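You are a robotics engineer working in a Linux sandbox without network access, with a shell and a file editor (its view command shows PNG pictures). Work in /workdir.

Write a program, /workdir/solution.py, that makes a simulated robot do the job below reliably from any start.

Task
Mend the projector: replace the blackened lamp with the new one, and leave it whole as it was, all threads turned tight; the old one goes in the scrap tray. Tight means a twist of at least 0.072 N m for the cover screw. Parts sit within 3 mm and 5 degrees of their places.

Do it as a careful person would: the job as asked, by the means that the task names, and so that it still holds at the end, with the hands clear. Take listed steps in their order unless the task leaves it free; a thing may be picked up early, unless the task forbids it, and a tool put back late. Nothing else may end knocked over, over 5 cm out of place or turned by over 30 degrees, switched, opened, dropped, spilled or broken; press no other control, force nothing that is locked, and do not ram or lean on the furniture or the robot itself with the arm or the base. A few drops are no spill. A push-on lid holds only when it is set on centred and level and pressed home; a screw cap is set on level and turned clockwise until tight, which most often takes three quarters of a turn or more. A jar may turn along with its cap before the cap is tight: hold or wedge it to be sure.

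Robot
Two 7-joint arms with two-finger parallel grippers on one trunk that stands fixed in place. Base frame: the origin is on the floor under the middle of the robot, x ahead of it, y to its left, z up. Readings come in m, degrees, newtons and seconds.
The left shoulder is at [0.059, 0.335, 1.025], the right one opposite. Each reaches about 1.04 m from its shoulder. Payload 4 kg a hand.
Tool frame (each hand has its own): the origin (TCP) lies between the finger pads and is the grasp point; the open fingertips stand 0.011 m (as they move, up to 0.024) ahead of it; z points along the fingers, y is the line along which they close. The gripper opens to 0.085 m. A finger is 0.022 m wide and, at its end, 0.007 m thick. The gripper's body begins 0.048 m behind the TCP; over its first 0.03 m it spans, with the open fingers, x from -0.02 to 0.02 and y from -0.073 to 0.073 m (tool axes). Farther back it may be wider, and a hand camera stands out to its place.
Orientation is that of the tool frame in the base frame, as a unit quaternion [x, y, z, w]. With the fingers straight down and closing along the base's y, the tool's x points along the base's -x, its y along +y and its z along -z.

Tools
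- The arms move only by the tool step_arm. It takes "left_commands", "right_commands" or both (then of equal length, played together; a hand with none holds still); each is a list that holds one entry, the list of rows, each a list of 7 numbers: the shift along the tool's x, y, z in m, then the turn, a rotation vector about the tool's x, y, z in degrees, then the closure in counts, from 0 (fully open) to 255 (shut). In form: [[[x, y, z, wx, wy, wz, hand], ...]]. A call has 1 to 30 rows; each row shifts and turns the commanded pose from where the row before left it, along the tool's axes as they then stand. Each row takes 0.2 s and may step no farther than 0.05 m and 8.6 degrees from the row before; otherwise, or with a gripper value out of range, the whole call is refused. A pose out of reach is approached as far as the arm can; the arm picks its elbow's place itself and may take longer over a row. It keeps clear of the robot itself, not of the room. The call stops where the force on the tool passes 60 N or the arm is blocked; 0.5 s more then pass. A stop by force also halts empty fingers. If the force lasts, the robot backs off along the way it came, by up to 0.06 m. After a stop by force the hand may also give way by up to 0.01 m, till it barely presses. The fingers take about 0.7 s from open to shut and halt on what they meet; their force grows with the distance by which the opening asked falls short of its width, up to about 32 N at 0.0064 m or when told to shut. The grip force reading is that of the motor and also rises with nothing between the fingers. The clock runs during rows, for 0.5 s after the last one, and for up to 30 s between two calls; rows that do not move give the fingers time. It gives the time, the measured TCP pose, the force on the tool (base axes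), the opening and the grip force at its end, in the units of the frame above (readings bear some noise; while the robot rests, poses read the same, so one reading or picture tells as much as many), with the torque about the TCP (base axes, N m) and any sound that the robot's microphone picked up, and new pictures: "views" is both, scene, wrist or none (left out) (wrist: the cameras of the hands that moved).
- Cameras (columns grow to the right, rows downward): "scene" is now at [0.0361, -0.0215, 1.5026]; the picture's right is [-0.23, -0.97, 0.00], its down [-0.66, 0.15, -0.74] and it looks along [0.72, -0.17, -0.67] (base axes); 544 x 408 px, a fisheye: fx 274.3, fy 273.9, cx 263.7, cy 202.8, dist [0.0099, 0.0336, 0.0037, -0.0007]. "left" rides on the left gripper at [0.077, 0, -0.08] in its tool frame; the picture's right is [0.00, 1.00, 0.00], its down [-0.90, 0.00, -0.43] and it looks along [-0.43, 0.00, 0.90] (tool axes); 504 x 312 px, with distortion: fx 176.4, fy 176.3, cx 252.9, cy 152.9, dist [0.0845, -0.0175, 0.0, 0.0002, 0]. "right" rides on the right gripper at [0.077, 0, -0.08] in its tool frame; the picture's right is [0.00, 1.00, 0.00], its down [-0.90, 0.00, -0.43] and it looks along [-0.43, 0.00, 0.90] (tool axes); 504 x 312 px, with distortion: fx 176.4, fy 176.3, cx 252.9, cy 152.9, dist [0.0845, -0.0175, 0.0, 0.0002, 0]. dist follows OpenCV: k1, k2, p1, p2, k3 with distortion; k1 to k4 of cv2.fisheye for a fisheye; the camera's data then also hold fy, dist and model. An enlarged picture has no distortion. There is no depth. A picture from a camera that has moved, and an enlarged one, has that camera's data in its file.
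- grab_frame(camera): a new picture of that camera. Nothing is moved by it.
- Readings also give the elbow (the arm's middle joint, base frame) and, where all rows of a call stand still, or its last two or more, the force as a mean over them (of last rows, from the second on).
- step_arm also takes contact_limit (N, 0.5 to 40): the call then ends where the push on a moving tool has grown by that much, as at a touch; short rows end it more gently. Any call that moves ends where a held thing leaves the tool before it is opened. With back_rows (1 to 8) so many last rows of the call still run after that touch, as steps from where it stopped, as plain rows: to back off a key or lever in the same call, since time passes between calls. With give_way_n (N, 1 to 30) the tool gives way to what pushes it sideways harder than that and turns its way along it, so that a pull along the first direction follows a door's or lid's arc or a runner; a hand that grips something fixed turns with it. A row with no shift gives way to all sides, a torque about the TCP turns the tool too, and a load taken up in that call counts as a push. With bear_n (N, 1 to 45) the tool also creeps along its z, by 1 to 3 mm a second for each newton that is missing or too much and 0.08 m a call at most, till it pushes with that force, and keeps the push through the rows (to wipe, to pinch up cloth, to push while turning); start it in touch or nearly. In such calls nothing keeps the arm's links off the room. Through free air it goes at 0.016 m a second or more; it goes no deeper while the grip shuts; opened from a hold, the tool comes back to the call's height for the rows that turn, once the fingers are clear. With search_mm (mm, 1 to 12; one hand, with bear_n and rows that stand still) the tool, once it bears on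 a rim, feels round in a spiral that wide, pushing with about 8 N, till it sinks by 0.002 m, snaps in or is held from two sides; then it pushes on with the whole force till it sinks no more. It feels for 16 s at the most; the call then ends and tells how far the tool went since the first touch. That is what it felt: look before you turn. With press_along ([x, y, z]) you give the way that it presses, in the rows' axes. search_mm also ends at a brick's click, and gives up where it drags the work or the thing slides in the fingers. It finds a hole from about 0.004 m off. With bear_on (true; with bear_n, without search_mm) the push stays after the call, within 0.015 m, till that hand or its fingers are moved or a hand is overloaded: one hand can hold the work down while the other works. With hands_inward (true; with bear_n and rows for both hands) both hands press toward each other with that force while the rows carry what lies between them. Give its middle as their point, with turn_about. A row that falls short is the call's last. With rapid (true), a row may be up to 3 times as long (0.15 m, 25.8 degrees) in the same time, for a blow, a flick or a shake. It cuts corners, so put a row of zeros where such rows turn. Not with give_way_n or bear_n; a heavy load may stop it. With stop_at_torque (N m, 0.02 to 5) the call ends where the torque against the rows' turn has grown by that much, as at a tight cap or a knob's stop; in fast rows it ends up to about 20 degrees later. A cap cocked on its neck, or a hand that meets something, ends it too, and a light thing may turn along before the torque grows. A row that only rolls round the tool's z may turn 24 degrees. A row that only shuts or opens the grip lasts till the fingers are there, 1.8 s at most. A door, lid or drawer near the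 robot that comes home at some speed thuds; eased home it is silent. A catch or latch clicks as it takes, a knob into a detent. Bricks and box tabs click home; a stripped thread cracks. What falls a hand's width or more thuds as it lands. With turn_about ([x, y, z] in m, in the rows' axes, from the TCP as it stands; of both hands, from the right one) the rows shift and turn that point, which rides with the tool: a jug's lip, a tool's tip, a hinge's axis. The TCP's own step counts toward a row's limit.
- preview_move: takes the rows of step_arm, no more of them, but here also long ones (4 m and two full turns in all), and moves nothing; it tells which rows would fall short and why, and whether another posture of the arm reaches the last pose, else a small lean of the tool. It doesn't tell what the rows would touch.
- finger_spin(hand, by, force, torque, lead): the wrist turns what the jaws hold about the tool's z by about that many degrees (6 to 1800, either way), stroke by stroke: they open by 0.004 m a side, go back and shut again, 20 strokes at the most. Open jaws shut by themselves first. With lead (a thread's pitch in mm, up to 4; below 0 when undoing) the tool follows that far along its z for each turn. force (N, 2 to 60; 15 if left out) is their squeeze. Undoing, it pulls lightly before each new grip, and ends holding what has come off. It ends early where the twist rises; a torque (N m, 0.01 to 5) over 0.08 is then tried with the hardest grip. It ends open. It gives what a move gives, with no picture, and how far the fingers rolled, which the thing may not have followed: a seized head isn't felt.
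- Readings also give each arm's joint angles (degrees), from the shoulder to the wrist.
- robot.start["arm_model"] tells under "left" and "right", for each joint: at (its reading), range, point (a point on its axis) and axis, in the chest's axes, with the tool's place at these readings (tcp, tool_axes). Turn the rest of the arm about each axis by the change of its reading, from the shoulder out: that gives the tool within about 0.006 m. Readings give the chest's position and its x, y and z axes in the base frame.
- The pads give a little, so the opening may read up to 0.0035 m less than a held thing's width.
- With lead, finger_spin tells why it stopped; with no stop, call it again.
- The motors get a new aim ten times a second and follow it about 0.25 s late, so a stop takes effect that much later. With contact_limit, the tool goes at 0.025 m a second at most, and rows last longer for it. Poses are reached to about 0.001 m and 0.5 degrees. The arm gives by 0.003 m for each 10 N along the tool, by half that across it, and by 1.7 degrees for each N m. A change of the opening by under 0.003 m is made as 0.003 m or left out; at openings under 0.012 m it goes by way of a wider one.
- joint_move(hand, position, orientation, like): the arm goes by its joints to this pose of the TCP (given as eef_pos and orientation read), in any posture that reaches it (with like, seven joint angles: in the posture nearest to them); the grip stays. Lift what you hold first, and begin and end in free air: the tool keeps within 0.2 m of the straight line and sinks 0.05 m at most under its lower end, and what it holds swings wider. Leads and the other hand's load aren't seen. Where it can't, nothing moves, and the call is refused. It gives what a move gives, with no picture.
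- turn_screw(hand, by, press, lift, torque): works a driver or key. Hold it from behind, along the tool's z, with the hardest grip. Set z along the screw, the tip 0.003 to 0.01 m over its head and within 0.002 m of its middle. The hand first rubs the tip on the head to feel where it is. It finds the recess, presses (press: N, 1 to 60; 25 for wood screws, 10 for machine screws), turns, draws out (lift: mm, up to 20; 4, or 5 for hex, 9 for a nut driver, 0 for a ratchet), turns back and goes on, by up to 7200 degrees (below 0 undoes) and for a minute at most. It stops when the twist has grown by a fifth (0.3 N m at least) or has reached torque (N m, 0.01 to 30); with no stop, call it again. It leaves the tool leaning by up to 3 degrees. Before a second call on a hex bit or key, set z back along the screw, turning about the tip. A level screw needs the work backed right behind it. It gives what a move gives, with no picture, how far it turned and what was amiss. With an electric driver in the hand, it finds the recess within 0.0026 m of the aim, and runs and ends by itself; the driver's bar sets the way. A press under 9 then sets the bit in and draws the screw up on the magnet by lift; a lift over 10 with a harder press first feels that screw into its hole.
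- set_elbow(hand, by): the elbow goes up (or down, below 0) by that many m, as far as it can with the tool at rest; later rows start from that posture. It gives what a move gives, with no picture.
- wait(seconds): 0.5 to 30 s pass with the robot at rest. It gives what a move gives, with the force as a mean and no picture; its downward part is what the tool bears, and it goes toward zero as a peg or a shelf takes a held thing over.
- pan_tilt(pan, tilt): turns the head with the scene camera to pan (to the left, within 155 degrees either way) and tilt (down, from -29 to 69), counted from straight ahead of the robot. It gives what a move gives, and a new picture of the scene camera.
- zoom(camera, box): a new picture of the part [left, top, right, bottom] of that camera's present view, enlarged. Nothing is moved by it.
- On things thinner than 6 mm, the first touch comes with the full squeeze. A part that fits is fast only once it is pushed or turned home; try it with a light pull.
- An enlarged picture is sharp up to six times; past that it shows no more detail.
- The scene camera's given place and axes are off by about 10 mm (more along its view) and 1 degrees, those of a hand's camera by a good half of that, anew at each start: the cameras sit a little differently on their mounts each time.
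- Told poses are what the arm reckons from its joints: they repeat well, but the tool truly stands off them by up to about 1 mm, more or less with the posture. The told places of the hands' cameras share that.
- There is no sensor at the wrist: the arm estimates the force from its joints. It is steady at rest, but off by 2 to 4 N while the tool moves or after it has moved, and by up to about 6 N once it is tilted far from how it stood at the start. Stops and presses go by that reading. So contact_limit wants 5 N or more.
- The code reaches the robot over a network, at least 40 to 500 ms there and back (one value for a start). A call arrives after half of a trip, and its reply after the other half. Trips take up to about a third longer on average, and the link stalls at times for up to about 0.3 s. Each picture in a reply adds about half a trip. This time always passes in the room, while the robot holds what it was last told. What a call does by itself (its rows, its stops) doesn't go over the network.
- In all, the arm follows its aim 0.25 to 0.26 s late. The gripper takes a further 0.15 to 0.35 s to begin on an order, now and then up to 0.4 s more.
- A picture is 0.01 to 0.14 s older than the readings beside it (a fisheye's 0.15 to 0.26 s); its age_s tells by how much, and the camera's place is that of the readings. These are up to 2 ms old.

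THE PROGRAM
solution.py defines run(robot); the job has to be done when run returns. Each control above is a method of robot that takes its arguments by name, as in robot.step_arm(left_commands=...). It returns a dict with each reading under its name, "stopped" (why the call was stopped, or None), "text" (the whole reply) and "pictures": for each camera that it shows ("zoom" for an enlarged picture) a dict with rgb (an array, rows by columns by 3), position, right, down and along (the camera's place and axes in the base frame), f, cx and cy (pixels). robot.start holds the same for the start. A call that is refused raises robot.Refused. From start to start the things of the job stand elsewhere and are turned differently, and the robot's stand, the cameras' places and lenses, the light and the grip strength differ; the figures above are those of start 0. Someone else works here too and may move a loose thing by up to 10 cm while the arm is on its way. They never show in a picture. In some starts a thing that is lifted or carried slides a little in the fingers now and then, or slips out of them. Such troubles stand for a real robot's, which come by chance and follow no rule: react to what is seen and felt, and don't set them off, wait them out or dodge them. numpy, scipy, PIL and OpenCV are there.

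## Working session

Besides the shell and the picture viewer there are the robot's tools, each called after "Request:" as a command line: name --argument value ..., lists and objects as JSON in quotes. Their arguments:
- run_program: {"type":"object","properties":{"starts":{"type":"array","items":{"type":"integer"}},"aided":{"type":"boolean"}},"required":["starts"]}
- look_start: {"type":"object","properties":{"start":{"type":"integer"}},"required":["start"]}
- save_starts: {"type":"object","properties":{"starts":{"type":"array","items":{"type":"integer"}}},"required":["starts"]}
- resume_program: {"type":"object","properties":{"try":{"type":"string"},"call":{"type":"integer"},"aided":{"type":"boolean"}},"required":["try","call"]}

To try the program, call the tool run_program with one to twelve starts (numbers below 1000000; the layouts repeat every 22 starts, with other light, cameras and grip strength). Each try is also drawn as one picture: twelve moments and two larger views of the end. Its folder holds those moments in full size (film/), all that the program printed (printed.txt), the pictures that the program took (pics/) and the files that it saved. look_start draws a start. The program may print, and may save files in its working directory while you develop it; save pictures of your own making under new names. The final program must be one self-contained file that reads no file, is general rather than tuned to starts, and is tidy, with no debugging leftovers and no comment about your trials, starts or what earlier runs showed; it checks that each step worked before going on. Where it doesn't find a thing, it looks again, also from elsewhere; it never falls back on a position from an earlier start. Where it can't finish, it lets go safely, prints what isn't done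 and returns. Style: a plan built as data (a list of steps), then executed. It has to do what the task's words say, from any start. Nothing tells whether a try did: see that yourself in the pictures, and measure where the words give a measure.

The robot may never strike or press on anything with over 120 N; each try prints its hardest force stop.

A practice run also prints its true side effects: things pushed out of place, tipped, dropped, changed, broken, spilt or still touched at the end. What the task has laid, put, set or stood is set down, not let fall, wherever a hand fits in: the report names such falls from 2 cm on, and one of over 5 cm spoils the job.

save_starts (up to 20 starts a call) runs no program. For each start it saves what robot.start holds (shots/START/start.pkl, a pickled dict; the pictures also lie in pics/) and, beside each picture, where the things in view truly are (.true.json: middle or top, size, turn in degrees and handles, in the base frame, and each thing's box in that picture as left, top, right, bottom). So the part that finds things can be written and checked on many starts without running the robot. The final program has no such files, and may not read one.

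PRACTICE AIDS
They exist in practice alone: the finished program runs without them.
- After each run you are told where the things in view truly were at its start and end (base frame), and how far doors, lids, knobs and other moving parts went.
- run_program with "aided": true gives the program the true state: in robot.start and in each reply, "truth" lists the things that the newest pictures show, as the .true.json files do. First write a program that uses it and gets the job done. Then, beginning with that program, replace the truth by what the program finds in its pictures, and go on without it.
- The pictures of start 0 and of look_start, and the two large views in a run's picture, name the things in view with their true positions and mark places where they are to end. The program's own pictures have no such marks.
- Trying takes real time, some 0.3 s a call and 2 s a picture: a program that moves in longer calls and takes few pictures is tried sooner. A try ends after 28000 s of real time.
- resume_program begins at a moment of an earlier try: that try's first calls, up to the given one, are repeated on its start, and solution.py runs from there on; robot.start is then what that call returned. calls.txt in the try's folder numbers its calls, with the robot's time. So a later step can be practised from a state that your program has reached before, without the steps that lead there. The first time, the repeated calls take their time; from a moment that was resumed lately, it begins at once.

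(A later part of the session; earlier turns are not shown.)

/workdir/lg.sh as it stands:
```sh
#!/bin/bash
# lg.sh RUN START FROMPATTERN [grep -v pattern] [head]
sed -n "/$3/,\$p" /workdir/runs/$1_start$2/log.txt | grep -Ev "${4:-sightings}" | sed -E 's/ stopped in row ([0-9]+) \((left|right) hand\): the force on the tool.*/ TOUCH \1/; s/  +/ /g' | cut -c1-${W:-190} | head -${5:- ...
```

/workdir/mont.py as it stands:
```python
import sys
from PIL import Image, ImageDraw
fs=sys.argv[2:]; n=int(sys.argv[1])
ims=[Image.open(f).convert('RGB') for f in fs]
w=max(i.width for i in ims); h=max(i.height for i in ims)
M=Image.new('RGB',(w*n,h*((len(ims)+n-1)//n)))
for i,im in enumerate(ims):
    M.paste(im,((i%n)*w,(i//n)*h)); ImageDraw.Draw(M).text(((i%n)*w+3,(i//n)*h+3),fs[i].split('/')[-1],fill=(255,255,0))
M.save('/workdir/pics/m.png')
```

```bash
cd /workdir; W=220 ./lg.sh 074 106 'STEP 17' 'sightings' 50
```

```text
 1273 c768 STEP 17 put the second screw back and run it in real 1372
 1273 c768 plan pair of pegs cost 2.9 right [ 0.7617 -0.2592 0.7867] tilt 20 posture [ 0.652 61.93 21.627 54.564 72.826]
 1285 c773 examine right pair of pegs v126 score 0.82 [ 0.7601 -0.2386 0.7604] d 0.16 err [ 0.3 -0.5 0.4] yaw -86.3/-86.0
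 1285 c774 head v127 score 0.95 off [ 0.5 -0.7 0. ] true [([-0.0, 0.9, 0.4], 59.0, 0)]
 1294 c781 right 26 {'contact_limit': 6} [0.7615, -0.2618, 0.7908] F [-2.3, -1.0, 1.1] T -0.03 w 0.0 g 29.5 j [-10, 63, -19, 56, 0, 53, 62] TOUCH 10
 1301 c786 pinched w 0.0086 g 39.3 right [ 0.763 -0.2619 0.7997] tilt 20 posture [ 0.654 60.999 21.133 55.739 72.094]
 1301 c786 plan projector cost 0.9 right [0.5679 0.1086 0.9133] tilt 20 posture [ 0.651 50.48 19.931 66.767 73.97 ]
 1305 c788 right 16 {} [0.639, -0.0393, 0.8954] F [0.0, 0.1, -1.1] T 0.13 w 0.0 g 31.9 j [7, 51, -26, 64, 3, 60, 62] stopped in row 10 (right hand): the held thing left the tool; the comm 
 1305 c788 TROUBLE the cover screw slipped out of the fingers ['run_screw_in', 'move_screw', 'insert_screw', 'ap', 'approach', 'go', 'travel', 'move', 'pl', 'play', 'read']
 1310 c792 STEP 17 put the second screw back and run it in real 1399
 1314 c799 specks v128 12 [0.29, 0.28, 0.28, 0.26, 0.25] true [[0.17]]
 1314 c799 specks v129 12 [0.29, 0.26, 0.26, 0.22, 0.21] true [[0.17]]
 1314 c799 specks v130 12 [0.25, 0.24, 0.23, 0.23, 0.21] true [[]]
 1314 c799 specks v131 12 [0.33, 0.25, 0.24, 0.23, 0.23] true [[0.0]]
 1324 c803 examine right cover screw v132 score 0.17 [0.6232 0.0235 0.7446] d 0.15 tilt 68 axis -77 true [([37.9, 72.1, -8.1], 90.0, 66)]
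 1324 c804 examine right cover screw v133 score 0.35 [0.6291 0.0239 0.8068] d 0.10 tilt 68 axis -164 true [([45.6, 71.3, 54.1], 90.0, 66)]
 1325 c806 examine right cover screw v134 score 0.29 [0.5934 0.0101 0.7446] d 0.16 tilt 68 axis -79 true [([8.1, 58.7, -8.1], 90.0, 66)]
 1325 c807 examine right cover screw v135 score 0.24 [0.5949 0.0106 0.7446] d 0.15 tilt 68 axis -89 true [([9.9, 59.2, -8.1], 90.0, 66)]
 1327 c809 examine right cover screw v136 score 0.18 [0.5852 0.0163 0.7446] d 0.16 tilt 68 axis -77 true [([-0.1, 64.9, -8.1], 90.0, 66)]
 1327 c810 examine right cover screw v137 score 0.31 [0.5929 0.0166 0.8068] d 0.10 tilt 68 axis 45 true [([6.7, 62.4, 54.1], 90.0, 66)]
 1333 c814 examine right cover screw v138 score 0.37 [0.5958 0.0211 0.8881] d 0.15 tilt 68 axis -83 true [([10.6, 69.8, 135.4], 90.0, 66)]
 1333 c815 examine right cover screw v139 score 0.37 [0.5983 0.018 0.8068] d 0.24 tilt 68 axis -75 true [([12.9, 66.6, 54.1], 90.0, 66)]
 1339 c819 examine right cover screw v140 score 0.45 [0.6524 0.0277 0.7446] d 0.16 tilt 68 axis -115 true [([68.1, 76.2, -8.1], 90.0, 66)]
 1339 c820 examine right cover screw v141 score 0.35 [0.6528 0.0238 0.8068] d 0.10 tilt 68 axis 180 true [([69.4, 70.8, 54.1], 90.0, 66)]
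 1344 c824 examine right cover screw v142 score 0.30 [0.5985 0.0229 0.8881] d 0.15 tilt 68 axis -78 true [([13.2, 71.5, 135.4], 90.0, 66)]
 1344 c825 examine right cover screw v143 score 0.38 [0.595 0.0173 0.8061] d 0.24 tilt 180 axis 0 true [([10.0, 64.3, 55.8], 90.0, 66)]
 1346 c827 examine right cover screw v144 score 0.43 [0.6199 0.0309 0.8881] d 0.15 tilt 68 axis 103 true [([11.3, -11.7, 5.4], -178.0, 0), ([35.3, 76.3, 135.4], 90.0, 66)]
 1346 c828 examine right cover screw v145 score 0.46 [0.6271 0.0331 0.8068] d 0.24 tilt 68 axis 30 true [([40.7, 79.3, 54.1], 90.0, 66)]
 1352 c832 examine right cover screw v146 score 0.49 [0.5443 0.0098 0.8068] d 0.15 tilt 68 axis 163 true [([-39.1, 56.3, 54.1], 90.0, 66)]
 1352 c833 examine right cover screw v147 score 0.45 [0.5408 0.0113 0.8068] d 0.15 tilt 68 axis 20 true [([-45.7, 57.7, 54.1], 90.0, 66)]
 1356 c841 specks v148 12 [0.35, 0.32, 0.27, 0.26, 0.23] true []
 1356 c841 specks v149 12 [0.33, 0.27, 0.26, 0.24, 0.22] true []
 1356 c841 specks v150 12 [0.35, 0.32, 0.29, 0.26, 0.24] true [[]]
 1356 c841 specks v151 12 [0.35, 0.28, 0.24, 0.23, 0.22] true [[]]
 1363 c845 examine right cover screw v152 score 0.38 [0.6011 0.0924 0.8881] d 0.16 tilt 68 axis 102 true [([16.5, 137.8, 135.4], 90.0, 66)]
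 1363 c846 examine right cover screw v153 score 0.33 [0.6015 0.0926 0.8881] d 0.16 tilt 68 axis 95 true [([16.6, 138.0, 135.4], 90.0, 66)]
 1367 c850 examine right cover screw v154 score 0.33 [0.5763 0.0183 0.8881] d 0.15 tilt 68 axis -95 true [([-8.6, 66.9, 135.4], 90.0, 66)]
 1367 c851 examine right cover screw v155 score 0.41 [0.5733 0.0232 0.8068] d 0.24 tilt 68 axis 178 true [([-10.1, 70.1, 54.1], 90.0, 66)]
 1372 c855 examine right cover screw v156 score 0.37 [0.5714 0.0875 0.8881] d 0.15 tilt 68 axis 103 true [([-13.2, 132.9, 135.4], 90.0, 66)]
 1372 c856 examine right cover screw v157 score 0.38 [0.5716 0.0875 0.8881] d 0.15 tilt 68 axis 102 true [([-13.1, 132.9, 135.4], 90.0, 66)]
 1376 c860 examine right cover screw v158 score 0.42 [0.5756 0.0641 0.8881] d 0.15 tilt 68 axis -78 true [([-9.7, 112.7, 135.4], 90.0, 66)]
 1376 c861 examine right cover screw v159 score 0.43 [0.5745 0.0713 0.8881] d 0.15 tilt 68 axis -71 true [([-11.0, 119.9, 135.4], 90.0, 66)]
 1378 c863 examine right cover screw v160 score 0.30 [0.6029 0.0692 0.8881] d 0.15 tilt 68 axis -76 true [([17.5, 117.8, 135.4], 90.0, 66)]
 1378 c864 examine right cover screw v161 score 0.35 [0.6047 0.0695 0.8881] d 0.15 tilt 68 axis -85 true [([19.6, 118.1, 135.4], 90.0, 66)]
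 1390 c869 ELBOW [-5.7, 68.5, -61.3, 45.2, 45.9, 91.4, 117.3] [10.9, 57.6, -0.3, 46.8, -6.4, 83.2, 140.2] None
 1390 c870 examine left cover screw v162 score 0.62 [0.6247 0.1519 0.8068] d 0.16 tilt 68 axis -90 true [([39.7, 200.5, 54.1], 90.0, 66)]
 1390 c871 examine left cover screw v163 score 0.33 [0.6209 0.1539 0.8848] d 0.08 tilt 68 axis 11 true [([34.3, 200.6, 132.1], 90.0, 66)]
 1396 c875 examine left cover screw v164 score 0.35 [0.5933 0.209 0.8708] d 0.15 tilt 68 axis -89 true [([8.3, 257.6, 118.1], 90.0, 66)]
 1396 c876 examine left cover screw v165 score 0.35 [0.5938 0.214 0.8068] d 0.22 tilt 68 axis 108 true [([9.3, 259.5, 54.1], 90.0, 66)]
 1400 c880 examine left cover screw v166 score 0.38 [0.6231 0.2147 0.8068] d 0.16 tilt 68 axis -62 true [([37.4, 263.1, 54.1], 90.0, 66)]
```

```bash
cd /workdir; python3 mont.py 2 runs/074_start106/v1{28,29,30,31}_specks.jpg; grep -E "specks" runs/074_start106/log.txt | grep -v "true \[\]\|true \[\[\]\]" | cut -c1-120 | head -40; grep "examine.*cover screw" runs/074_start106/log.txt | awk '$10>0.5' | cut -c1-170
```

```text
 1314 c799   specks v128 12 [0.29, 0.28, 0.28, 0.26, 0.25] true [[0.17]]
 1314 c799   specks v129 12 [0.29, 0.26, 0.26, 0.22, 0.21] true [[0.17]]
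 1314 c799   specks v131 12 [0.33, 0.25, 0.24, 0.23, 0.23] true [[0.0]]
 1469 c938   specks v189 12 [0.31, 0.3, 0.3, 0.28, 0.24] true [[0.15]]
 1516 c980   specks v210 12 [0.3, 0.3, 0.29, 0.23, 0.23] true [[0.17]]
 1711 c1124   specks v266 12 [0.3, 0.29, 0.29, 0.28, 0.27] true [[0.15]]
 1711 c1124   specks v267 12 [0.3, 0.23, 0.22, 0.21, 0.14] true [[0.14]]
 1711 c1124   specks v268 12 [0.24, 0.24, 0.24, 0.22, 0.21] true [[0.0]]
 1711 c1124   specks v269 12 [0.3, 0.27, 0.25, 0.24, 0.23] true [[0.0]]
 1845 c1219   specks v308 12 [0.3, 0.3, 0.27, 0.26, 0.25] true [[0.16]]
 1845 c1219   specks v309 12 [0.3, 0.29, 0.28, 0.25, 0.23] true [[0.16]]
 1988 c1317   specks v350 12 [0.3, 0.29, 0.28, 0.27, 0.26] true [[0.16]]
 1988 c1317   specks v351 12 [0.29, 0.29, 0.29, 0.28, 0.27] true [[0.16]]
 2152 c1459   specks v411 12 [0.29, 0.28, 0.27, 0.24, 0.23] true [[0.15]]
 2245 c1527   specks v433 12 [0.3, 0.29, 0.28, 0.27, 0.26] true [[0.17]]
 2245 c1527   specks v434 12 [0.31, 0.3, 0.3, 0.29, 0.27] true [[0.14]]
 2408 c1667   specks v494 12 [0.31, 0.29, 0.28, 0.24, 0.23] true [[0.17]]
 2458 c1711   specks v515 12 [0.33, 0.32, 0.29, 0.27, 0.23] true [[0.16]]
 1324 c803   examine right cover screw v132 score 0.17 [0.6232 0.0235 0.7446] d 0.15 tilt 68 axis -77 true [([37.9, 72.1, -8.1], 90.0, 66)]
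 1324 c804   examine right cover screw v133 score 0.35 [0.6291 0.0239 0.8068] d 0.10 tilt 68 axis -164 true [([45.6, 71.3, 54.1], 90.0, 66)]
 1325 c806   examine right cover screw v134 score 0.29 [0.5934 0.0101 0.7446] d 0.16 tilt 68 axis -79 true [([8.1, 58.7, -8.1], 90.0, 66)]
 1325 c807   examine right cover screw v135 score 0.24 [0.5949 0.0106 0.7446] d 0.15 tilt 68 axis -89 true [([9.9, 59.2, -8.1], 90.0, 66)]
 1327 c809   examine right cover screw v136 score 0.18 [0.5852 0.0163 0.7446] d 0.16 tilt 68 axis -77 true [([-0.1, 64.9, -8.1], 90.0, 66)]
 1327 c810   examine right cover screw v137 score 0.31 [0.5929 0.0166 0.8068] d 0.10 tilt 68 axis 45 true [([6.7, 62.4, 54.1], 90.0, 66)]
 1333 c814   examine right cover screw v138 score 0.37 [0.5958 0.0211 0.8881] d 0.15 tilt 68 axis -83 true [([10.6, 69.8, 135.4], 90.0, 66)]
 1333 c815   examine right cover screw v139 score 0.37 [0.5983 0.018  0.8068] d 0.24 tilt 68 axis -75 true [([12.9, 66.6, 54.1], 90.0, 66)]
 1339 c819   examine right cover screw v140 score 0.45 [0.6524 0.0277 0.7446] d 0.16 tilt 68 axis -115 true [([68.1, 76.2, -8.1], 90.0, 66)]
 1339 c820   examine right cover screw v141 score 0.35 [0.6528 0.0238 0.8068] d 0.10 tilt 68 axis 180 true [([69.4, 70.8, 54.1], 90.0, 66)]
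 1344 c824   examine right cover screw v142 score 0.30 [0.5985 0.0229 0.8881] d 0.15 tilt 68 axis -78 true [([13.2, 71.5, 135.4], 90.0, 66)]
 1344 c825   examine right cover screw v143 score 0.38 [0.595  0.0173 0.8061] d 0.24 tilt 180 axis 0 true [([10.0, 64.3, 55.8], 90.0, 66)]
 1346 c827   examine right cover screw v144 score 0.43 [0.6199 0.0309 0.8881] d 0.15 tilt 68 axis 103 true [([11.3, -11.7, 5.4], -178.0, 0), ([35.3, 76.3, 135.4], 90.0, 6
 1346 c828   examine right cover screw v145 score 0.46 [0.6271 0.0331 0.8068] d 0.24 tilt 68 axis 30 true [([40.7, 79.3, 54.1], 90.0, 66)]
 1352 c832   examine right cover screw v146 score 0.49 [0.5443 0.0098 0.8068] d 0.15 tilt 68 axis 163 true [([-39.1, 56.3, 54.1], 90.0, 66)]
 1352 c833   examine right cover screw v147 score 0.45 [0.5408 0.0113 0.8068] d 0.15 tilt 68 axis 20 true [([-45.7, 57.7, 54.1], 90.0, 66)]
 1363 c845   examine right cover screw v152 score 0.38 [0.6011 0.0924 0.8881] d 0.16 tilt 68 axis 102 true [([16.5, 137.8, 135.4], 90.0, 66)]
 1363 c846   examine right cover screw v153 score 0.33 [0.6015 0.0926 0.8881] d 0.16 tilt 68 axis 95 true [([16.6, 138.0, 135.4], 90.0, 66)]
 1367 c850   examine right cover screw v154 score 0.33 [0.5763 0.0183 0.8881] d 0.15 tilt 68 axis -95 true [([-8.6, 66.9, 135.4], 90.0, 66)]
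 1367 c851   examine right cover screw v155 score 0.41 [0.5733 0.0232 0.8068] d 0.24 tilt 68 axis 178 true [([-10.1, 70.1, 54.1], 90.0, 66)]
 1372 c855   examine right cover screw v156 score 0.37 [0.5714 0.0875 0.8881] d 0.15 tilt 68 axis 103 true [([-13.2, 132.9, 135.4], 90.0, 66)]
 1372 c856   examine right cover screw v157 score 0.38 [0.5716 0.0875 0.8881] d 0.15 tilt 68 axis 102 true [([-13.1, 132.9, 135.4], 90.0, 66)]
 1376 c860   examine right cover screw v158 score 0.42 [0.5756 0.0641 0.8881] d 0.15 tilt 68 axis -78 true [([-9.7, 112.7, 135.4], 90.0, 66)]
 1376 c861   examine right cover screw v159 score 0.43 [0.5745 0.0713 0.8881] d 0.15 tilt 68 axis -71 true [([-11.0, 119.9, 135.4], 90.0, 66)]
 1378 c863   examine right cover screw v160 score 0.30 [0.6029 0.0692 0.8881] d 0.15 tilt 68 axis -76 true [([17.5, 117.8, 135.4], 90.0, 66)]
 1378 c864   examine right cover screw v161 score 0.35 [0.6047 0.0695 0.8881] d 0.15 tilt 68 axis -85 true [([19.6, 118.1, 135.4], 90.0, 66)]
 1390 c870   examine left cover screw v162 score 0.62 [0.6247 0.1519 0.8068] d 0.16 tilt 68 axis -90 true [([39.7, 200.5, 54.1], 90.0, 66)]
 1390 c871   examine left cover screw v163 score 0.33 [0.6209 0.1539 0.8848] d 0.08 tilt 68 axis 11 true [([34.3, 200.6, 132.1], 90.0, 66)]
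 1396 c875   examine left cover screw v164 score 0.35 [0.5933 0.209  0.8708] d 0.15 tilt 68 axis -89 true [([8.3, 257.6, 118.1], 90.0, 66)]
 1396 c876   examine left cover screw v165 score 0.35 [0.5938 0.214  0.8068] d 0.22 tilt 68 axis 108 true [([9.3, 259.5, 54.1], 90.0, 66)]
 1400 c880   examine left cover screw v166 score 0.38 [0.6231 0.2147 0.8068] d 0.16 tilt 68 axis -62 true [([37.4, 263.1, 54.1], 90.0, 66)]
 1400 c881   examine left cover screw v167 score 0.44 [0.6224 0.2151 0.8068] d 0.16 tilt 68 axis -62 true [([36.6, 263.6, 54.1], 90.0, 66)]
 1417 c894   examine right cover screw v172 score 0.29 [ 0.7558 -0.2625  0.7646] d 0.15 tilt 68 axis 7 true [([169.2, -215.7, 11.9], 90.0, 66)]
 1417 c895   examine right cover screw v173 score 0.31 [ 0.7556 -0.2619  0.7646] d 0.15 tilt 68 axis 3 true [([169.0, -215.0, 11.9], 90.0, 66)]
 1424 c899   examine right cover screw v174 score 0.43 [ 0.4855 -0.2387  0.7446] d 0.15 tilt 68 axis 17 true [([-101.0, -192.2, -8.1], 90.0, 66)]
 1424 c900   examine right cover screw v175 score 0.44 [ 0.4892 -0.2429  0.7439] d 0.15 tilt 180 axis 0 true [([-95.8, -195.9, -6.4], 90.0, 66)]
 1431 c904   examine right cover screw v176 score 0.22 [ 0.7624 -0.2117  0.7646] d 0.16 tilt 68 axis -133 true [([178.5, -163.5, 11.9], 90.0, 66)]
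 1431 c905   examine right cover screw v177 score 0.23 [ 0.7642 -0.2148  0.7646] d 0.16 tilt 68 axis -167 true [([180.8, -167.5, 11.9], 90.0, 66)]
 1438 c909   examine right cover screw v178 score 0.26 [ 0.5482 -0.2512  0.7526] d 0.15 tilt 68 axis -58 true [([-37.6, -202.8, -0.1], 90.0, 66)]
 1438 c910   examine right cover screw v179 score 0.25 [ 0.542  -0.2519  0.7526] d 0.15 tilt 68 axis -150 true [([-41.5, -204.1, -0.1], 90.0, 66)]
 1444 c914   examine right cover screw v180 score 0.40 [ 0.4884 -0.1646  0.7439] d 0.15 tilt 180 axis 0 true [([-96.6, -117.6, -6.4], 90.0, 66)]
 1444 c915   examine right cover screw v181 score 0.41 [ 0.4886 -0.1636  0.7439] d 0.15 tilt 180 axis 0 true [([-96.4, -116.6, -6.4], 90.0, 66)]
 1451 c919   examine right cover screw v182 score 0.41 [ 0.8053 -0.2963  0.7526] d 0.15 tilt 68 axis 25 true [([218.8, -250.0, -0.1], 90.0, 66)]
 1451 c920   examine right cover screw v183 score 0.33 [ 0.8044 -0.2943  0.7554] d 0.15 tilt 0 axis 0 true [([219.4, -247.3, 1.6], 90.0, 66)]
 1458 c924   examine right cover screw v184 score 0.23 [ 0.5465 -0.232   0.7526] d 0.15 tilt 68 axis 1 true [([-40.1, -185.0, -0.1], 90.0, 66)]
 1458 c925   examine right cover screw v185 score 0.23 [ 0.5464 -0.2328  0.7526] d 0.15 tilt 68 axis 3 true [([-40.2, -185.9, -0.1], 90.0, 66)]
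 1463 c929   examine right cover screw v186 score 0.28 [ 0.5443 -0.196   0.7526] d 0.15 tilt 68 axis 2 true [([-42.3, -149.1, -0.1], 90.0, 66)]
 1463 c930   examine right cover screw v187 score 0.26 [ 0.5443 -0.1941  0.7526] d 0.15 tilt 68 axis 101 true [([-40.4, -148.7, -0.1], 90.0, 66)]
 1478 c942   examine right cover screw v192 score 0.19 [0.6319 0.0302 0.7446] d 0.16 tilt 68 axis 67 true [([46.3, 75.7, -8.1], 90.0, 66)]
 1478 c943   examine right cover screw v193 score 0.21 [0.6281 0.0195 0.8068] d 0.10 tilt 68 axis -76 true [([42.7, 68.1, 54.1], 90.0, 66)]
 1485 c947   examine right cover screw v194 score 0.29 [ 0.5357 -0.0592  0.7446] d 0.15 tilt 68 axis 56 true [([-50.2, -13.5, -8.1], 90.0, 66)]
 1485 c948   examine right cover screw v195 score 0.27 [ 0.5367 -0.0642  0.7526] d 0.15 tilt 68 axis 76 true [([-48.7, -18.8, -0.1], 90.0, 66)]
 1487 c950   examine right cover screw v196 score 0.32 [ 0.5389 -0.0965  0.7446] d 0.15 tilt 68 axis 70 true [([-46.7, -51.0, -8.1], 90.0, 66)]
 1487 c951   examine right cover screw v197 score 0.28 [ 0.5396 -0.0979  0.7519] d 0.15 tilt 180 axis 0 true [([-45.4, -50.9, 1.6], 90.0, 66)]
 1489 c953   examine right cover screw v198 score 0.31 [ 0.5399 -0.121   0.7446] d 0.16 tilt 68 axis -74 true [([-45.6, -72.4, -8.1], 90.0, 66)]
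 1489 c954   examine right cover screw v199 score 0.30 [ 0.5405 -0.1212  0.7526] d 0.15 tilt 68 axis -67 true [([-45.2, -72.7, -0.1], 90.0, 66)]
 1490 c956   examine right cover screw v200 score 0.32 [ 0.5387 -0.1034  0.7446] d 0.15 tilt 68 axis 69 true [([-46.9, -57.9, -8.1], 90.0, 66)]
 1490 c957   examine right cover screw v201 score 0.29 [ 0.5397 -0.1092  0.7526] d 0.15 tilt 68 axis 76 true [([-45.7, -63.8, -0.1], 90.0, 66)]
 1496 c961   examine right cover screw v202 score 0.36 [ 0.5353 -0.0497  0.7526] d 0.15 tilt 68 axis 73 true [([-50.2, -4.2, -0.1], 90.0, 66)]
 1496 c962   examine right cover screw v203 score 0.36 [ 0.5342 -0.0504  0.7526] d 0.15 tilt 68 axis 91 true [([-50.8, -5.0, -0.1], 90.0, 66)]
 1502 c966   examine right cover screw v204 score 0.36 [0.5387 0.0296 0.7446] d 0.15 tilt 68 axis -51 true [([-47.4, 77.9, -8.1], 90.0, 66)]
 1502 c967   examine right cover screw v205 score 0.43 [0.5373 0.0364 0.7446] d 0.15 tilt 68 axis 64 true [([-48.4, 81.9, -8.1], 90.0, 66)]
 1509 c971   examine right cover screw v206 score 0.29 [ 0.5469 -0.2209  0.7446] d 0.15 tilt 68 axis -42 true [([-39.3, -172.8, -8.1], 90.0, 66)]
 1509 c972   examine right cover screw v207 score 0.26 [ 0.5469 -0.2203  0.7526] d 0.15 tilt 68 axis -61 true [([-38.8, -171.8, -0.1], 90.0, 66)]
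 1524 c984   examine right cover screw v212 score 0.40 [ 0.7881 -0.0305  0.7526] d 0.15 tilt 68 axis -20 true [([201.6, 17.1, -0.1], 90.0, 66)]
 1524 c985   examine right cover screw v213 score 0.42 [ 0.7883 -0.0318  0.7526] d 0.15 tilt 68 axis -33 true [([202.0, 16.1, -0.1], 90.0, 66)]
 1532 c989   examine right cover screw v214 score 0.37 [0.6437 0.0654 0.7446] d 0.15 tilt 68 axis 130 true [([59.7, 111.2, -8.1], 90.0, 66)]
 1532 c990   examine right cover screw v215 score 0.00 [0.6463 0.0642 0.8068] d 0.09 tilt 68 axis 0 true [([59.7, 111.2, 54.1], 90.0, 66)]
 1540 c994   examine right cover screw v216 score 0.29 [ 0.7929 -0.078   0.7446] d 0.15 tilt 68 axis -178 true [([209.5, -30.9, -8.1], 90.0, 66)]
 1540 c995   examine right cover screw v217 score 0.24 [ 0.7904 -0.0763  0.7526] d 0.15 tilt 68 axis 29 true [([204.0, -30.1, -0.1], 90.0, 66)]
 1552 c1000   examine left cover screw v218 score 0.34 [0.6437 0.1301 0.7446] d 0.15 tilt 68 axis 9 true [([57.1, 176.8, -8.1], 90.0, 66)]
 1552 c1001   examine left cover screw v219 score 0.29 [0.6424 0.1378 0.7446] d 0.15 tilt 68 axis 11 true [([55.8, 184.5, -8.1], 90.0, 66)]
 1563 c1006   examine right cover screw v220 score 0.36 [ 0.5356 -0.0497  0.7526] d 0.15 tilt 68 axis 75 true [([-49.8, -4.3, -0.1], 90.0, 66)]
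 1563 c1007   examine right cover screw v221 score 0.37 [ 0.5355 -0.049   0.7526] d 0.15 tilt 68 axis 80 true [([-49.8, -3.6, -0.1], 90.0, 66)]
 1569 c1011   examine right cover screw v222 score 0.32 [0.6249 0.0371 0.8874] d 0.16 tilt 180 axis 0 true [([15.9, -3.9, 7.1], -178.0, 0), ([39.9, 84.1, 137.1], 90.0, 66
 1569 c1012   examine right cover screw v223 score 0.36 [0.6236 0.0312 0.8068] d 0.24 tilt 68 axis -165 true [([40.2, 78.7, 54.1], 90.0, 66)]
 1575 c1016   examine right cover screw v224 score 0.29 [0.5609 0.0124 0.7446] d 0.16 tilt 68 axis -86 true [([-24.2, 61.0, -8.1], 90.0, 66)]
 1575 c1017   examine right cover screw v225 score 0.46 [0.5566 0.0058 0.8068] d 0.09 tilt 68 axis -91 true [([-28.4, 54.4, 54.1], 90.0, 66)]
 1592 c1030   examine left cover screw v230 score 0.41 [0.564  0.2273 0.8648] d 0.15 tilt 68 axis -153 true [([-19.6, 275.1, 112.1], 90.0, 66)]
 1592 c1031   examine left cover screw v231 score 0.29 [0.565  0.225  0.8648] d 0.15 tilt 68 axis -152 true [([-18.6, 272.8, 112.1], 90.0, 66)]
 1598 c1035   examine left cover screw v232 score 0.45 [0.4844 0.3037 0.7446] d 0.15 tilt 68 axis 4 true [([-102.2, 350.5, -8.1], 90.0, 66)]
 1598 c1036   examine left cover screw v233 score 0.49 [0.4846 0.303  0.7446] d 0.15 tilt 68 axis 3 true [([-102.0, 349.9, -8.1], 90.0, 66)]
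 1604 c1040   examine left cover screw v234 score 0.49 [0.6233 0.2147 0.7446] d 0.15 tilt 68 axis -75 true [([37.9, 263.3, -8.1], 90.0, 66)]
 1604 c1041   examine left cover screw v235 score 0.36 [0.6204 0.2127 0.8068] d 0.09 tilt 68 axis -135 true [([36.6, 260.9, 54.1], 90.0, 66)]
 1611 c1045   examine left cover screw v236 score 0.20 [0.6113 0.4805 0.7439] d 0.16 tilt 180 axis 0 true [([26.3, 527.5, -6.4], 90.0, 66)]
 1611 c1046   examine left cover screw v237 score 0.15 [0.6165 0.4798 0.7446] d 0.15 tilt 68 axis 73 true [([31.0, 525.2, -8.1], 90.0, 66)]
 1619 c1050   examine left cover screw v238 score 0.46 [0.5858 0.2138 0.7446] d 0.16 tilt 68 axis 102 true [([1.2, 259.3, -8.1], 90.0, 66)]
 1619 c1051   examine left cover screw v239 score 0.28 [0.5889 0.2122 0.8061] d 0.09 tilt 180 axis 0 true [([3.9, 259.2, 55.8], 90.0, 66)]
 1624 c1055   examine left cover screw v240 score 0.43 [0.5882 0.2091 0.8648] d 0.15 tilt 68 axis -57 true [([2.3, 257.4, 112.1], 90.0, 66)]
 1624 c1056   examine left cover screw v241 score 0.48 [0.5867 0.2063 0.8068] d 0.21 tilt 68 axis -94 true [([1.8, 254.9, 54.1], 90.0, 66)]
 1630 c1060   examine left cover screw v242 score 0.28 [0.4942 0.4654 0.7446] d 0.16 tilt 68 axis -162 true [([-89.3, 512.9, -8.1], 90.0, 66)]
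 1630 c1061   examine left cover screw v243 score 0.45 [0.4923 0.4616 0.7446] d 0.16 tilt 68 axis 34 true [([-94.1, 507.7, -8.1], 90.0, 66)]
 1637 c1065   examine left cover screw v244 score 0.44 [0.5671 0.216  0.8648] d 0.15 tilt 68 axis -154 true [([-16.5, 263.7, 112.1], 90.0, 66)]
 1637 c1066   examine left cover screw v245 score 0.39 [0.5643 0.2109 0.8648] d 0.15 tilt 68 axis -80 true [([-21.0, 259.5, 112.1], 90.0, 66)]
 1655 c1079   examine right cover screw v250 score 0.33 [ 0.6694 -0.3045  0.7526] d 0.16 tilt 68 axis -172 true [([86.0, -257.3, -0.1], 90.0, 66)]
 1655 c1080   examine right cover screw v251 score 0.31 [ 0.6675 -0.3048  0.7526] d 0.16 tilt 68 axis 92 true [([82.5, -259.5, -0.1], 90.0, 66)]
< truncated lines 115-267 >
....0, 66)]
 2270 c1547   examine right cover screw v445 score 0.44 [0.6527 0.0273 0.7446] d 0.15 tilt 68 axis -114 true [([68.3, 75.8, -8.1], 90.0, 66)]
 2270 c1548   examine right cover screw v446 score 0.24 [0.6538 0.0235 0.8061] d 0.09 tilt 180 axis 0 true [([68.8, 70.5, 55.8], 90.0, 66)]
 2277 c1552   examine right cover screw v447 score 0.43 [ 0.4889 -0.1388  0.7439] d 0.16 tilt 180 axis 0 true [([-96.1, -91.8, -6.4], 90.0, 66)]
 2277 c1553   examine right cover screw v448 score 0.44 [ 0.4854 -0.1356  0.7446] d 0.16 tilt 68 axis -19 true [([-101.2, -88.1, -8.1], 90.0, 66)]
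 2283 c1557   examine right cover screw v449 score 0.42 [ 0.5358 -0.0491  0.7526] d 0.15 tilt 68 axis 55 true [([-50.2, -3.4, -0.1], 90.0, 66)]
 2283 c1558   examine right cover screw v450 score 0.41 [ 0.5361 -0.0492  0.7526] d 0.15 tilt 68 axis 70 true [([-49.4, -3.8, -0.1], 90.0, 66)]
 2289 c1562   examine right cover screw v451 score 0.50 [ 0.4858 -0.1225  0.7446] d 0.15 tilt 68 axis -15 true [([-100.7, -75.1, -8.1], 90.0, 66)]
 2289 c1563   examine right cover screw v452 score 0.52 [ 0.4857 -0.1191  0.7446] d 0.15 tilt 68 axis 0 true [([-101.0, -72.1, -8.1], 90.0, 66)]
 2301 c1575   examine right cover screw v457 score 0.38 [0.6012 0.0924 0.8881] d 0.15 tilt 68 axis 102 true [([16.5, 137.8, 135.4], 90.0, 66)]
 2301 c1576   examine right cover screw v458 score 0.37 [0.6011 0.0922 0.8881] d 0.15 tilt 68 axis 103 true [([16.5, 137.7, 135.4], 90.0, 66)]
 2303 c1578   examine right cover screw v459 score 0.41 [0.5735 0.0802 0.8881] d 0.16 tilt 68 axis 94 true [([-11.4, 125.6, 135.4], 90.0, 66)]
 2303 c1579   examine right cover screw v460 score 0.41 [0.5728 0.0801 0.8881] d 0.16 tilt 68 axis 102 true [([-11.9, 125.5, 135.4], 90.0, 66)]
 2307 c1583   examine right cover screw v461 score 0.25 [0.5774 0.0566 0.8881] d 0.15 tilt 68 axis 97 true [([-7.4, 102.0, 135.4], 90.0, 66)]
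 2307 c1584   examine right cover screw v462 score 0.29 [0.5775 0.0566 0.8881] d 0.15 tilt 68 axis 96 true [([-7.3, 102.0, 135.4], 90.0, 66)]
 2317 c1589   examine left cover screw v463 score 0.35 [0.6309 0.1637 0.8068] d 0.16 tilt 68 axis -97 true [([46.1, 212.3, 54.1], 90.0, 66)]
 2317 c1590   examine left cover screw v464 score 0.43 [0.6309 0.1658 0.8068] d 0.16 tilt 68 axis 29 true [([44.5, 212.0, 54.1], 90.0, 66)]
 2322 c1594   examine left cover screw v465 score 0.31 [0.6068 0.0628 0.8881] d 0.16 tilt 68 axis -79 true [([21.5, 111.3, 135.4], 90.0, 66)]
 2322 c1595   examine left cover screw v466 score 0.44 [0.6055 0.0697 0.8881] d 0.16 tilt 68 axis 100 true [([20.8, 115.1, 135.4], 90.0, 66)]
 2330 c1599   examine left cover screw v467 score 0.35 [0.979  0.16   0.7446] d 0.16 tilt 68 axis 93 true [([394.0, 205.4, -8.1], 90.0, 66)]
 2330 c1600   examine left cover screw v468 score 0.35 [0.9743 0.1502 0.7446] d 0.15 tilt 68 axis -63 true [([388.6, 198.6, -8.1], 90.0, 66)]
 2338 c1604   examine left cover screw v469 score 0.47 [0.605  0.1264 0.8881] d 0.15 tilt 68 axis 4 true [([18.3, 173.3, 135.4], 90.0, 66)]
 2338 c1605   examine left cover screw v470 score 0.40 [0.6048 0.1267 0.8881] d 0.15 tilt 68 axis 9 true [([18.2, 173.4, 135.4], 90.0, 66)]
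 2342 c1609   examine left cover screw v471 score 0.31 [0.5724 0.0234 0.8881] d 0.15 tilt 68 axis 90 true [([-12.6, 68.8, 135.4], 90.0, 66)]
 2342 c1610   examine left cover screw v472 score 0.38 [0.5719 0.0251 0.8881] d 0.15 tilt 68 axis 10 true [([-14.7, 71.8, 135.4], 90.0, 66)]
 2355 c1622   examine left cover screw v477 score 0.34 [0.5756 0.0213 0.8881] d 0.16 tilt 68 axis 165 true [([-7.8, 67.9, 135.4], 90.0, 66)]
 2355 c1623   examine left cover screw v478 score 0.36 [0.5785 0.0152 0.8068] d 0.24 tilt 68 axis -76 true [([-6.9, 63.8, 54.1], 90.0, 66)]
 2362 c1627   examine left cover screw v479 score 0.28 [ 0.5456 -0.2154  0.7439] d 0.16 tilt 180 axis 0 true [([-39.4, -168.4, -6.4], 90.0, 66)]
 2362 c1628   examine left cover screw v480 score 0.30 [ 0.5452 -0.2141  0.7526] d 0.15 tilt 68 axis 3 true [([-41.4, -167.2, -0.1], 90.0, 66)]
 2367 c1632   examine left cover screw v481 score 0.32 [ 0.5432 -0.1889  0.7446] d 0.15 tilt 68 axis 8 true [([-43.4, -142.1, -8.1], 90.0, 66)]
 2367 c1633   examine left cover screw v482 score 0.30 [ 0.5424 -0.1858  0.7519] d 0.15 tilt 180 axis 0 true [([-42.6, -138.8, 1.6], 90.0, 66)]
 2379 c1638   examine right cover screw v483 score 0.37 [ 0.5526 -0.3123  0.7526] d 0.15 tilt 68 axis 169 true [([-30.8, -265.6, -0.1], 90.0, 66)]
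 2379 c1639   examine right cover screw v484 score 0.38 [ 0.5521 -0.3117  0.7526] d 0.15 tilt 68 axis 155 true [([-31.4, -265.4, -0.1], 90.0, 66)]
 2384 c1643   examine right cover screw v485 score 0.23 [ 0.5493 -0.2564  0.7446] d 0.15 tilt 68 axis -57 true [([-36.6, -208.0, -8.1], 90.0, 66)]
 2384 c1644   examine right cover screw v486 score 0.25 [ 0.5475 -0.2536  0.7526] d 0.15 tilt 68 axis -67 true [([-38.1, -205.1, -0.1], 90.0, 66)]
 2390 c1648   examine right cover screw v487 score 0.29 [ 0.5441 -0.1865  0.7446] d 0.15 tilt 68 axis -60 true [([-41.7, -138.1, -8.1], 90.0, 66)]
 2390 c1649   examine right cover screw v488 score 0.25 [ 0.5442 -0.1839  0.7526] d 0.15 tilt 68 axis 77 true [([-41.2, -138.5, -0.1], 90.0, 66)]
 2397 c1653   examine right cover screw v489 score 0.33 [ 0.4873 -0.1545  0.7446] d 0.15 tilt 68 axis -117 true [([-96.9, -106.1, -8.1], 90.0, 66)]
 2397 c1654   examine right cover screw v490 score 0.38 [ 0.4877 -0.1545  0.7446] d 0.15 tilt 68 axis -125 true [([-96.3, -106.1, -8.1], 90.0, 66)]
 2402 c1658   examine right cover screw v491 score 0.31 [ 0.5411 -0.1228  0.7439] d 0.15 tilt 180 axis 0 true [([-43.9, -75.8, -6.4], 90.0, 66)]
 2402 c1659   examine right cover screw v492 score 0.25 [ 0.5394 -0.1276  0.7526] d 0.15 tilt 68 axis 0 true [([-47.3, -80.7, -0.1], 90.0, 66)]
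 2417 c1671   examine right cover screw v497 score 0.24 [0.6376 0.0254 0.7446] d 0.15 tilt 68 axis -93 true [([52.7, 74.0, -8.1], 90.0, 66)]
 2417 c1672   examine right cover screw v498 score 0.23 [0.6406 0.0204 0.8068] d 0.09 tilt 68 axis -75 true [([55.2, 69.0, 54.1], 90.0, 66)]
 2423 c1676   examine right cover screw v499 score 0.28 [ 0.5384 -0.096   0.7446] d 0.15 tilt 68 axis -177 true [([-45.0, -49.0, -8.1], 90.0, 66)]
 2423 c1677   examine right cover screw v500 score 0.24 [ 0.5396 -0.1022  0.7554] d 0.14 tilt 0 axis 0 true [([-45.4, -55.2, 1.6], 90.0, 66)]
 2425 c1679   examine right cover screw v501 score 0.30 [ 0.5382 -0.0708  0.7446] d 0.15 tilt 68 axis 63 true [([-47.5, -25.2, -8.1], 90.0, 66)]
 2425 c1680   examine right cover screw v502 score 0.28 [ 0.5375 -0.0784  0.7526] d 0.15 tilt 68 axis -72 true [([-48.0, -29.8, -0.1], 90.0, 66)]
 2427 c1682   examine right cover screw v503 score 0.32 [ 0.5405 -0.1103  0.7446] d 0.15 tilt 68 axis 85 true [([-44.7, -64.9, -8.1], 90.0, 66)]
 2427 c1683   examine right cover screw v504 score 0.29 [ 0.5396 -0.1096  0.7526] d 0.15 tilt 68 axis 73 true [([-45.9, -64.1, -0.1], 90.0, 66)]
 2432 c1687   examine right cover screw v505 score 0.48 [0.5452 0.008  0.8068] d 0.15 tilt 68 axis -173 true [([-38.2, 55.2, 54.1], 90.0, 66)]
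 2432 c1688   examine right cover screw v506 score 0.53 [0.5427 0.0078 0.7446] d 0.22 tilt 68 axis 61 true [([-43.1, 53.4, -8.1], 90.0, 66)]
 2439 c1692   examine right cover screw v507 score 0.39 [0.542  0.0325 0.7446] d 0.15 tilt 68 axis 70 true [([-43.5, 77.9, -8.1], 90.0, 66)]
 2439 c1693   examine right cover screw v508 score 0.36 [0.538  0.0226 0.8068] d 0.09 tilt 68 axis -83 true [([-47.2, 71.2, 54.1], 90.0, 66)]
 2445 c1697   examine right cover screw v509 score 0.42 [ 0.4371 -0.1849  0.7446] d 0.15 tilt 68 axis -48 true [([-149.0, -136.7, -8.1], 90.0, 66)]
 2445 c1698   examine right cover screw v510 score 0.40 [ 0.4381 -0.1847  0.7446] d 0.15 tilt 68 axis -31 true [([-148.3, -136.9, -8.1], 90.0, 66)]
 2452 c1702   examine right cover screw v511 score 0.33 [ 0.6555 -0.1539  0.7526] d 0.15 tilt 68 axis -176 true [([72.1, -106.7, -0.1], 90.0, 66)]
 2452 c1703   examine right cover screw v512 score 0.32 [ 0.6556 -0.1543  0.7554] d 0.15 tilt 0 axis 0 true [([70.6, -107.3, 1.6], 90.0, 66)]
 2467 c1715   examine right cover screw v517 score 0.37 [0.6455 0.0631 0.7439] d 0.15 tilt 180 axis 0 true [([60.5, 110.1, -6.4], 90.0, 66)]
 2467 c1716   examine right cover screw v518 score 0.33 [0.6491 0.0587 0.8068] d 0.09 tilt 68 axis 121 true [([65.0, 104.3, 54.1], 90.0, 66)]
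 2472 c1720   examine right cover screw v519 score 0.42 [0.627  0.0357 0.8881] d 0.15 tilt 68 axis -61 true [([17.2, -3.9, 5.4], -178.0, 0), ([41.2, 84.1, 135.4], 90.0, 6
 2472 c1721   examine right cover screw v520 score 0.40 [0.6237 0.0297 0.8068] d 0.24 tilt 68 axis -177 true [([40.3, 76.8, 54.1], 90.0, 66)]
 2478 c1725   examine right cover screw v521 score 0.42 [ 0.7897 -0.0315  0.7526] d 0.15 tilt 68 axis 122 true [([205.6, 14.1, -0.1], 90.0, 66)]
 2478 c1726   examine right cover screw v522 score 0.45 [ 0.7878 -0.0304  0.7526] d 0.15 tilt 68 axis -18 true [([201.2, 17.1, -0.1], 90.0, 66)]
 2485 c1730   examine right cover screw v523 score 0.50 [ 0.4904 -0.0461  0.7446] d 0.15 tilt 68 axis 13 true [([-96.1, 0.5, -8.1], 90.0, 66)]
 2485 c1731   examine right cover screw v524 score 0.50 [ 0.4901 -0.0471  0.7446] d 0.15 tilt 68 axis 0 true [([-96.5, -0.1, -8.1], 90.0, 66)]
 2492 c1735   examine right cover screw v525 score 0.27 [ 0.7902 -0.0729  0.7446] d 0.15 tilt 68 axis 32 true [([203.8, -26.8, -8.1], 90.0, 66)]
 2492 c1736   examine right cover screw v526 score 0.30 [ 0.7923 -0.0737  0.7526] d 0.15 tilt 68 axis 122 true [([208.2, -28.0, -0.1], 90.0, 66)]
 2504 c1741   examine left cover screw v527 score 0.34 [0.6229 0.1245 0.7446] d 0.16 tilt 68 axis -179 true [([39.5, 171.6, -8.1], 90.0, 66)]
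 2504 c1742   examine left cover screw v528 score 0.28 [0.6326 0.1267 0.8068] d 0.10 tilt 68 axis 15 true [([46.0, 173.3, 54.1], 90.0, 66)]
 2510 c1746   examine left cover screw v529 score 0.39 [0.6198 0.1585 0.7446] d 0.16 tilt 68 axis -103 true [([35.1, 207.1, -8.1], 90.0, 66)]
 2510 c1747   examine left cover screw v530 score 0.21 [0.6274 0.1616 0.8068] d 0.10 tilt 68 axis -118 true [([43.2, 210.0, 54.1], 90.0, 66)]
 2512 c1749   examine left cover screw v531 score 0.39 [0.6357 0.1759 0.7446] d 0.15 tilt 68 axis 26 true [([49.3, 222.2, -8.1], 90.0, 66)]
 2512 c1750   examine left cover screw v532 score 0.32 [0.6342 0.1818 0.7446] d 0.15 tilt 68 axis 48 true [([48.2, 227.6, -8.1], 90.0, 66)]
 2526 c1762   examine left cover screw v537 score 0.17 [0.5701 0.4936 0.7446] d 0.15 tilt 68 axis -44 true [([-16.1, 541.7, -8.1], 90.0, 66)]
 2526 c1763   examine left cover screw v538 score 0.25 [0.5644 0.4953 0.7446] d 0.15 tilt 68 axis -118 true [([-19.8, 543.8, -8.1], 90.0, 66)]
 2533 c1767   examine left cover screw v539 score 0.39 [0.6193 0.2183 0.8068] d 0.15 tilt 68 axis -29 true [([32.8, 266.1, 54.1], 90.0, 66)]
 2533 c1768   examine left cover screw v540 score 0.45 [0.6172 0.219  0.7446] d 0.22 tilt 68 axis -18 true [([30.6, 266.5, -8.1], 90.0, 66)]
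 2539 c1772   examine left cover screw v541 score 0.45 [0.5836 0.2134 0.7446] d 0.15 tilt 68 axis 89 true [([-1.5, 258.8, -8.1], 90.0, 66)]
 2539 c1773   examine left cover screw v542 score 0.13 [0.5878 0.2149 0.8641] d 0.04 tilt 180 axis 0 true [([2.8, 261.9, 113.8], 90.0, 66)]
 2544 c1777   examine left cover screw v543 score 0.45 [0.5931 0.2186 0.8648] d 0.16 tilt 68 axis 5 true [([6.5, 265.5, 112.1], 90.0, 66)]
 2544 c1778   examine left cover screw v544 score 0.53 [0.5952 0.2133 0.7446] d 0.28 tilt 68 axis 74 true [([9.7, 258.8, -8.1], 90.0, 66)]
 2550 c1782   examine left cover screw v545 score 0.46 [0.4848 0.304  0.7446] d 0.15 tilt 68 axis -2 true [([-101.8, 351.0, -8.1], 90.0, 66)]
 2550 c1783   examine left cover screw v546 score 0.39 [0.4792 0.2985 0.7446] d 0.16 tilt 68 axis -119 true [([-105.0, 346.9, -8.1], 90.0, 66)]
 2557 c1787   examine left cover screw v547 score 0.40 [0.8719 0.2965 0.7446] d 0.15 tilt 68 axis 17 true [([285.3, 343.0, -8.1], 90.0, 66)]
 2557 c1788   examine left cover screw v548 score 0.34 [0.869  0.3051 0.7446] d 0.15 tilt 68 axis 19 true [([282.4, 351.5, -8.1], 90.0, 66)]
 2559 c1790   examine left cover screw v549 score 0.37 [0.8764 0.2826 0.7446] d 0.15 tilt 68 axis 16 true [([289.9, 329.2, -8.1], 90.0, 66)]
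 2559 c1791   examine left cover screw v550 score 0.35 [0.8784 0.2768 0.7446] d 0.16 tilt 68 axis 24 true [([291.9, 323.1, -8.1], 90.0, 66)]
 2561 c1793   examine left cover screw v551 score 0.34 [0.888  0.2493 0.7446] d 0.15 tilt 68 axis 16 true [([301.4, 295.8, -8.1], 90.0, 66)]
 2561 c1794   examine left cover screw v552 score 0.37 [0.8889 0.2463 0.7446] d 0.16 tilt 68 axis 17 true [([302.4, 292.8, -8.1], 90.0, 66)]
 2583 c1807   examine right cover screw v557 score 0.39 [ 0.8052 -0.2959  0.7526] d 0.16 tilt 68 axis 30 true [([218.8, -249.7, -0.1], 90.0, 66)]
 2583 c1808   examine right cover screw v558 score 0.34 [ 0.8057 -0.2933  0.7526] d 0.16 tilt 68 axis -126 true [([221.7, -245.0, -0.1], 90.0, 66)]
 2591 c1812   examine right cover screw v559 score 0.20 [ 0.5504 -0.2717  0.7446] d 0.16 tilt 68 axis 73 true [([-35.1, -226.3, -8.1], 90.0, 66)]
 2591 c1813   examine right cover screw v560 score 0.25 [ 0.5497 -0.283   0.7526] d 0.15 tilt 68 axis -59 true [([-36.1, -234.6, -0.1], 90.0, 66)]
 2597 c1817   examine right cover screw v561 score 0.30 [ 0.6674 -0.3043  0.7446] d 0.15 tilt 68 axis -179 true [([84.0, -257.2, -8.1], 90.0, 66)]
 2597 c1818   examine right cover screw v562 score 0.28 [ 0.6671 -0.3045  0.7526] d 0.15 tilt 68 axis -105 true [([82.5, -255.9, -0.1], 90.0, 66)]
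 2603 c1822   examine right cover screw v563 score 0.30 [ 0.6302 -0.306   0.7446] d 0.15 tilt 68 axis 29 true [([43.8, -259.8, -8.1], 90.0, 66)]
 2603 c1823   examine right cover screw v564 score 0.24 [ 0.6357 -0.3066  0.7526] d 0.15 tilt 68 axis 30 true [([49.3, -260.4, -0.1], 90.0, 66)]
 2609 c1827   examine right cover screw v565 score 0.37 [ 0.7561 -0.257   0.7526] d 0.15 tilt 68 axis -28 true [([169.6, -209.2, -0.1], 90.0, 66)]
 2609 c1828   examine right cover screw v566 score 0.38 [ 0.755  -0.2608  0.7646] d 0.14 tilt 68 axis 1 true [([168.4, -213.8, 11.9], 90.0, 66)]
 2615 c1832   examine right cover screw v567 score 0.37 [ 0.6941 -0.151   0.7526] d 0.15 tilt 68 axis -177 true [([110.7, -103.9, -0.1], 90.0, 66)]
 2615 c1833   examine right cover screw v568 score 0.40 [ 0.6935 -0.144   0.7526] d 0.15 tilt 68 axis 165 true [([110.0, -97.4, -0.1], 90.0, 66)]
 2622 c1837   examine right cover screw v569 score 0.35 [ 0.5524 -0.3118  0.7446] d 0.15 tilt 68 axis 169 true [([-31.0, -265.1, -8.1], 90.0, 66)]
 2622 c1838   examine right cover screw v570 score 0.31 [ 0.5536 -0.3105  0.7526] d 0.15 tilt 68 axis -42 true [([-32.6, -262.5, -0.1], 90.0, 66)]
 2631 c1843   examine right cover screw v571 score 0.46 [ 0.523  -0.5249  0.7446] d 0.16 tilt 68 axis -134 true [([-60.9, -476.8, -8.1], 90.0, 66)]
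 2631 c1844   examine right cover screw v572 score 0.40 [ 0.5229 -0.525   0.7446] d 0.16 tilt 68 axis -133 true [([-61.0, -476.8, -8.1], 90.0, 66)]
```

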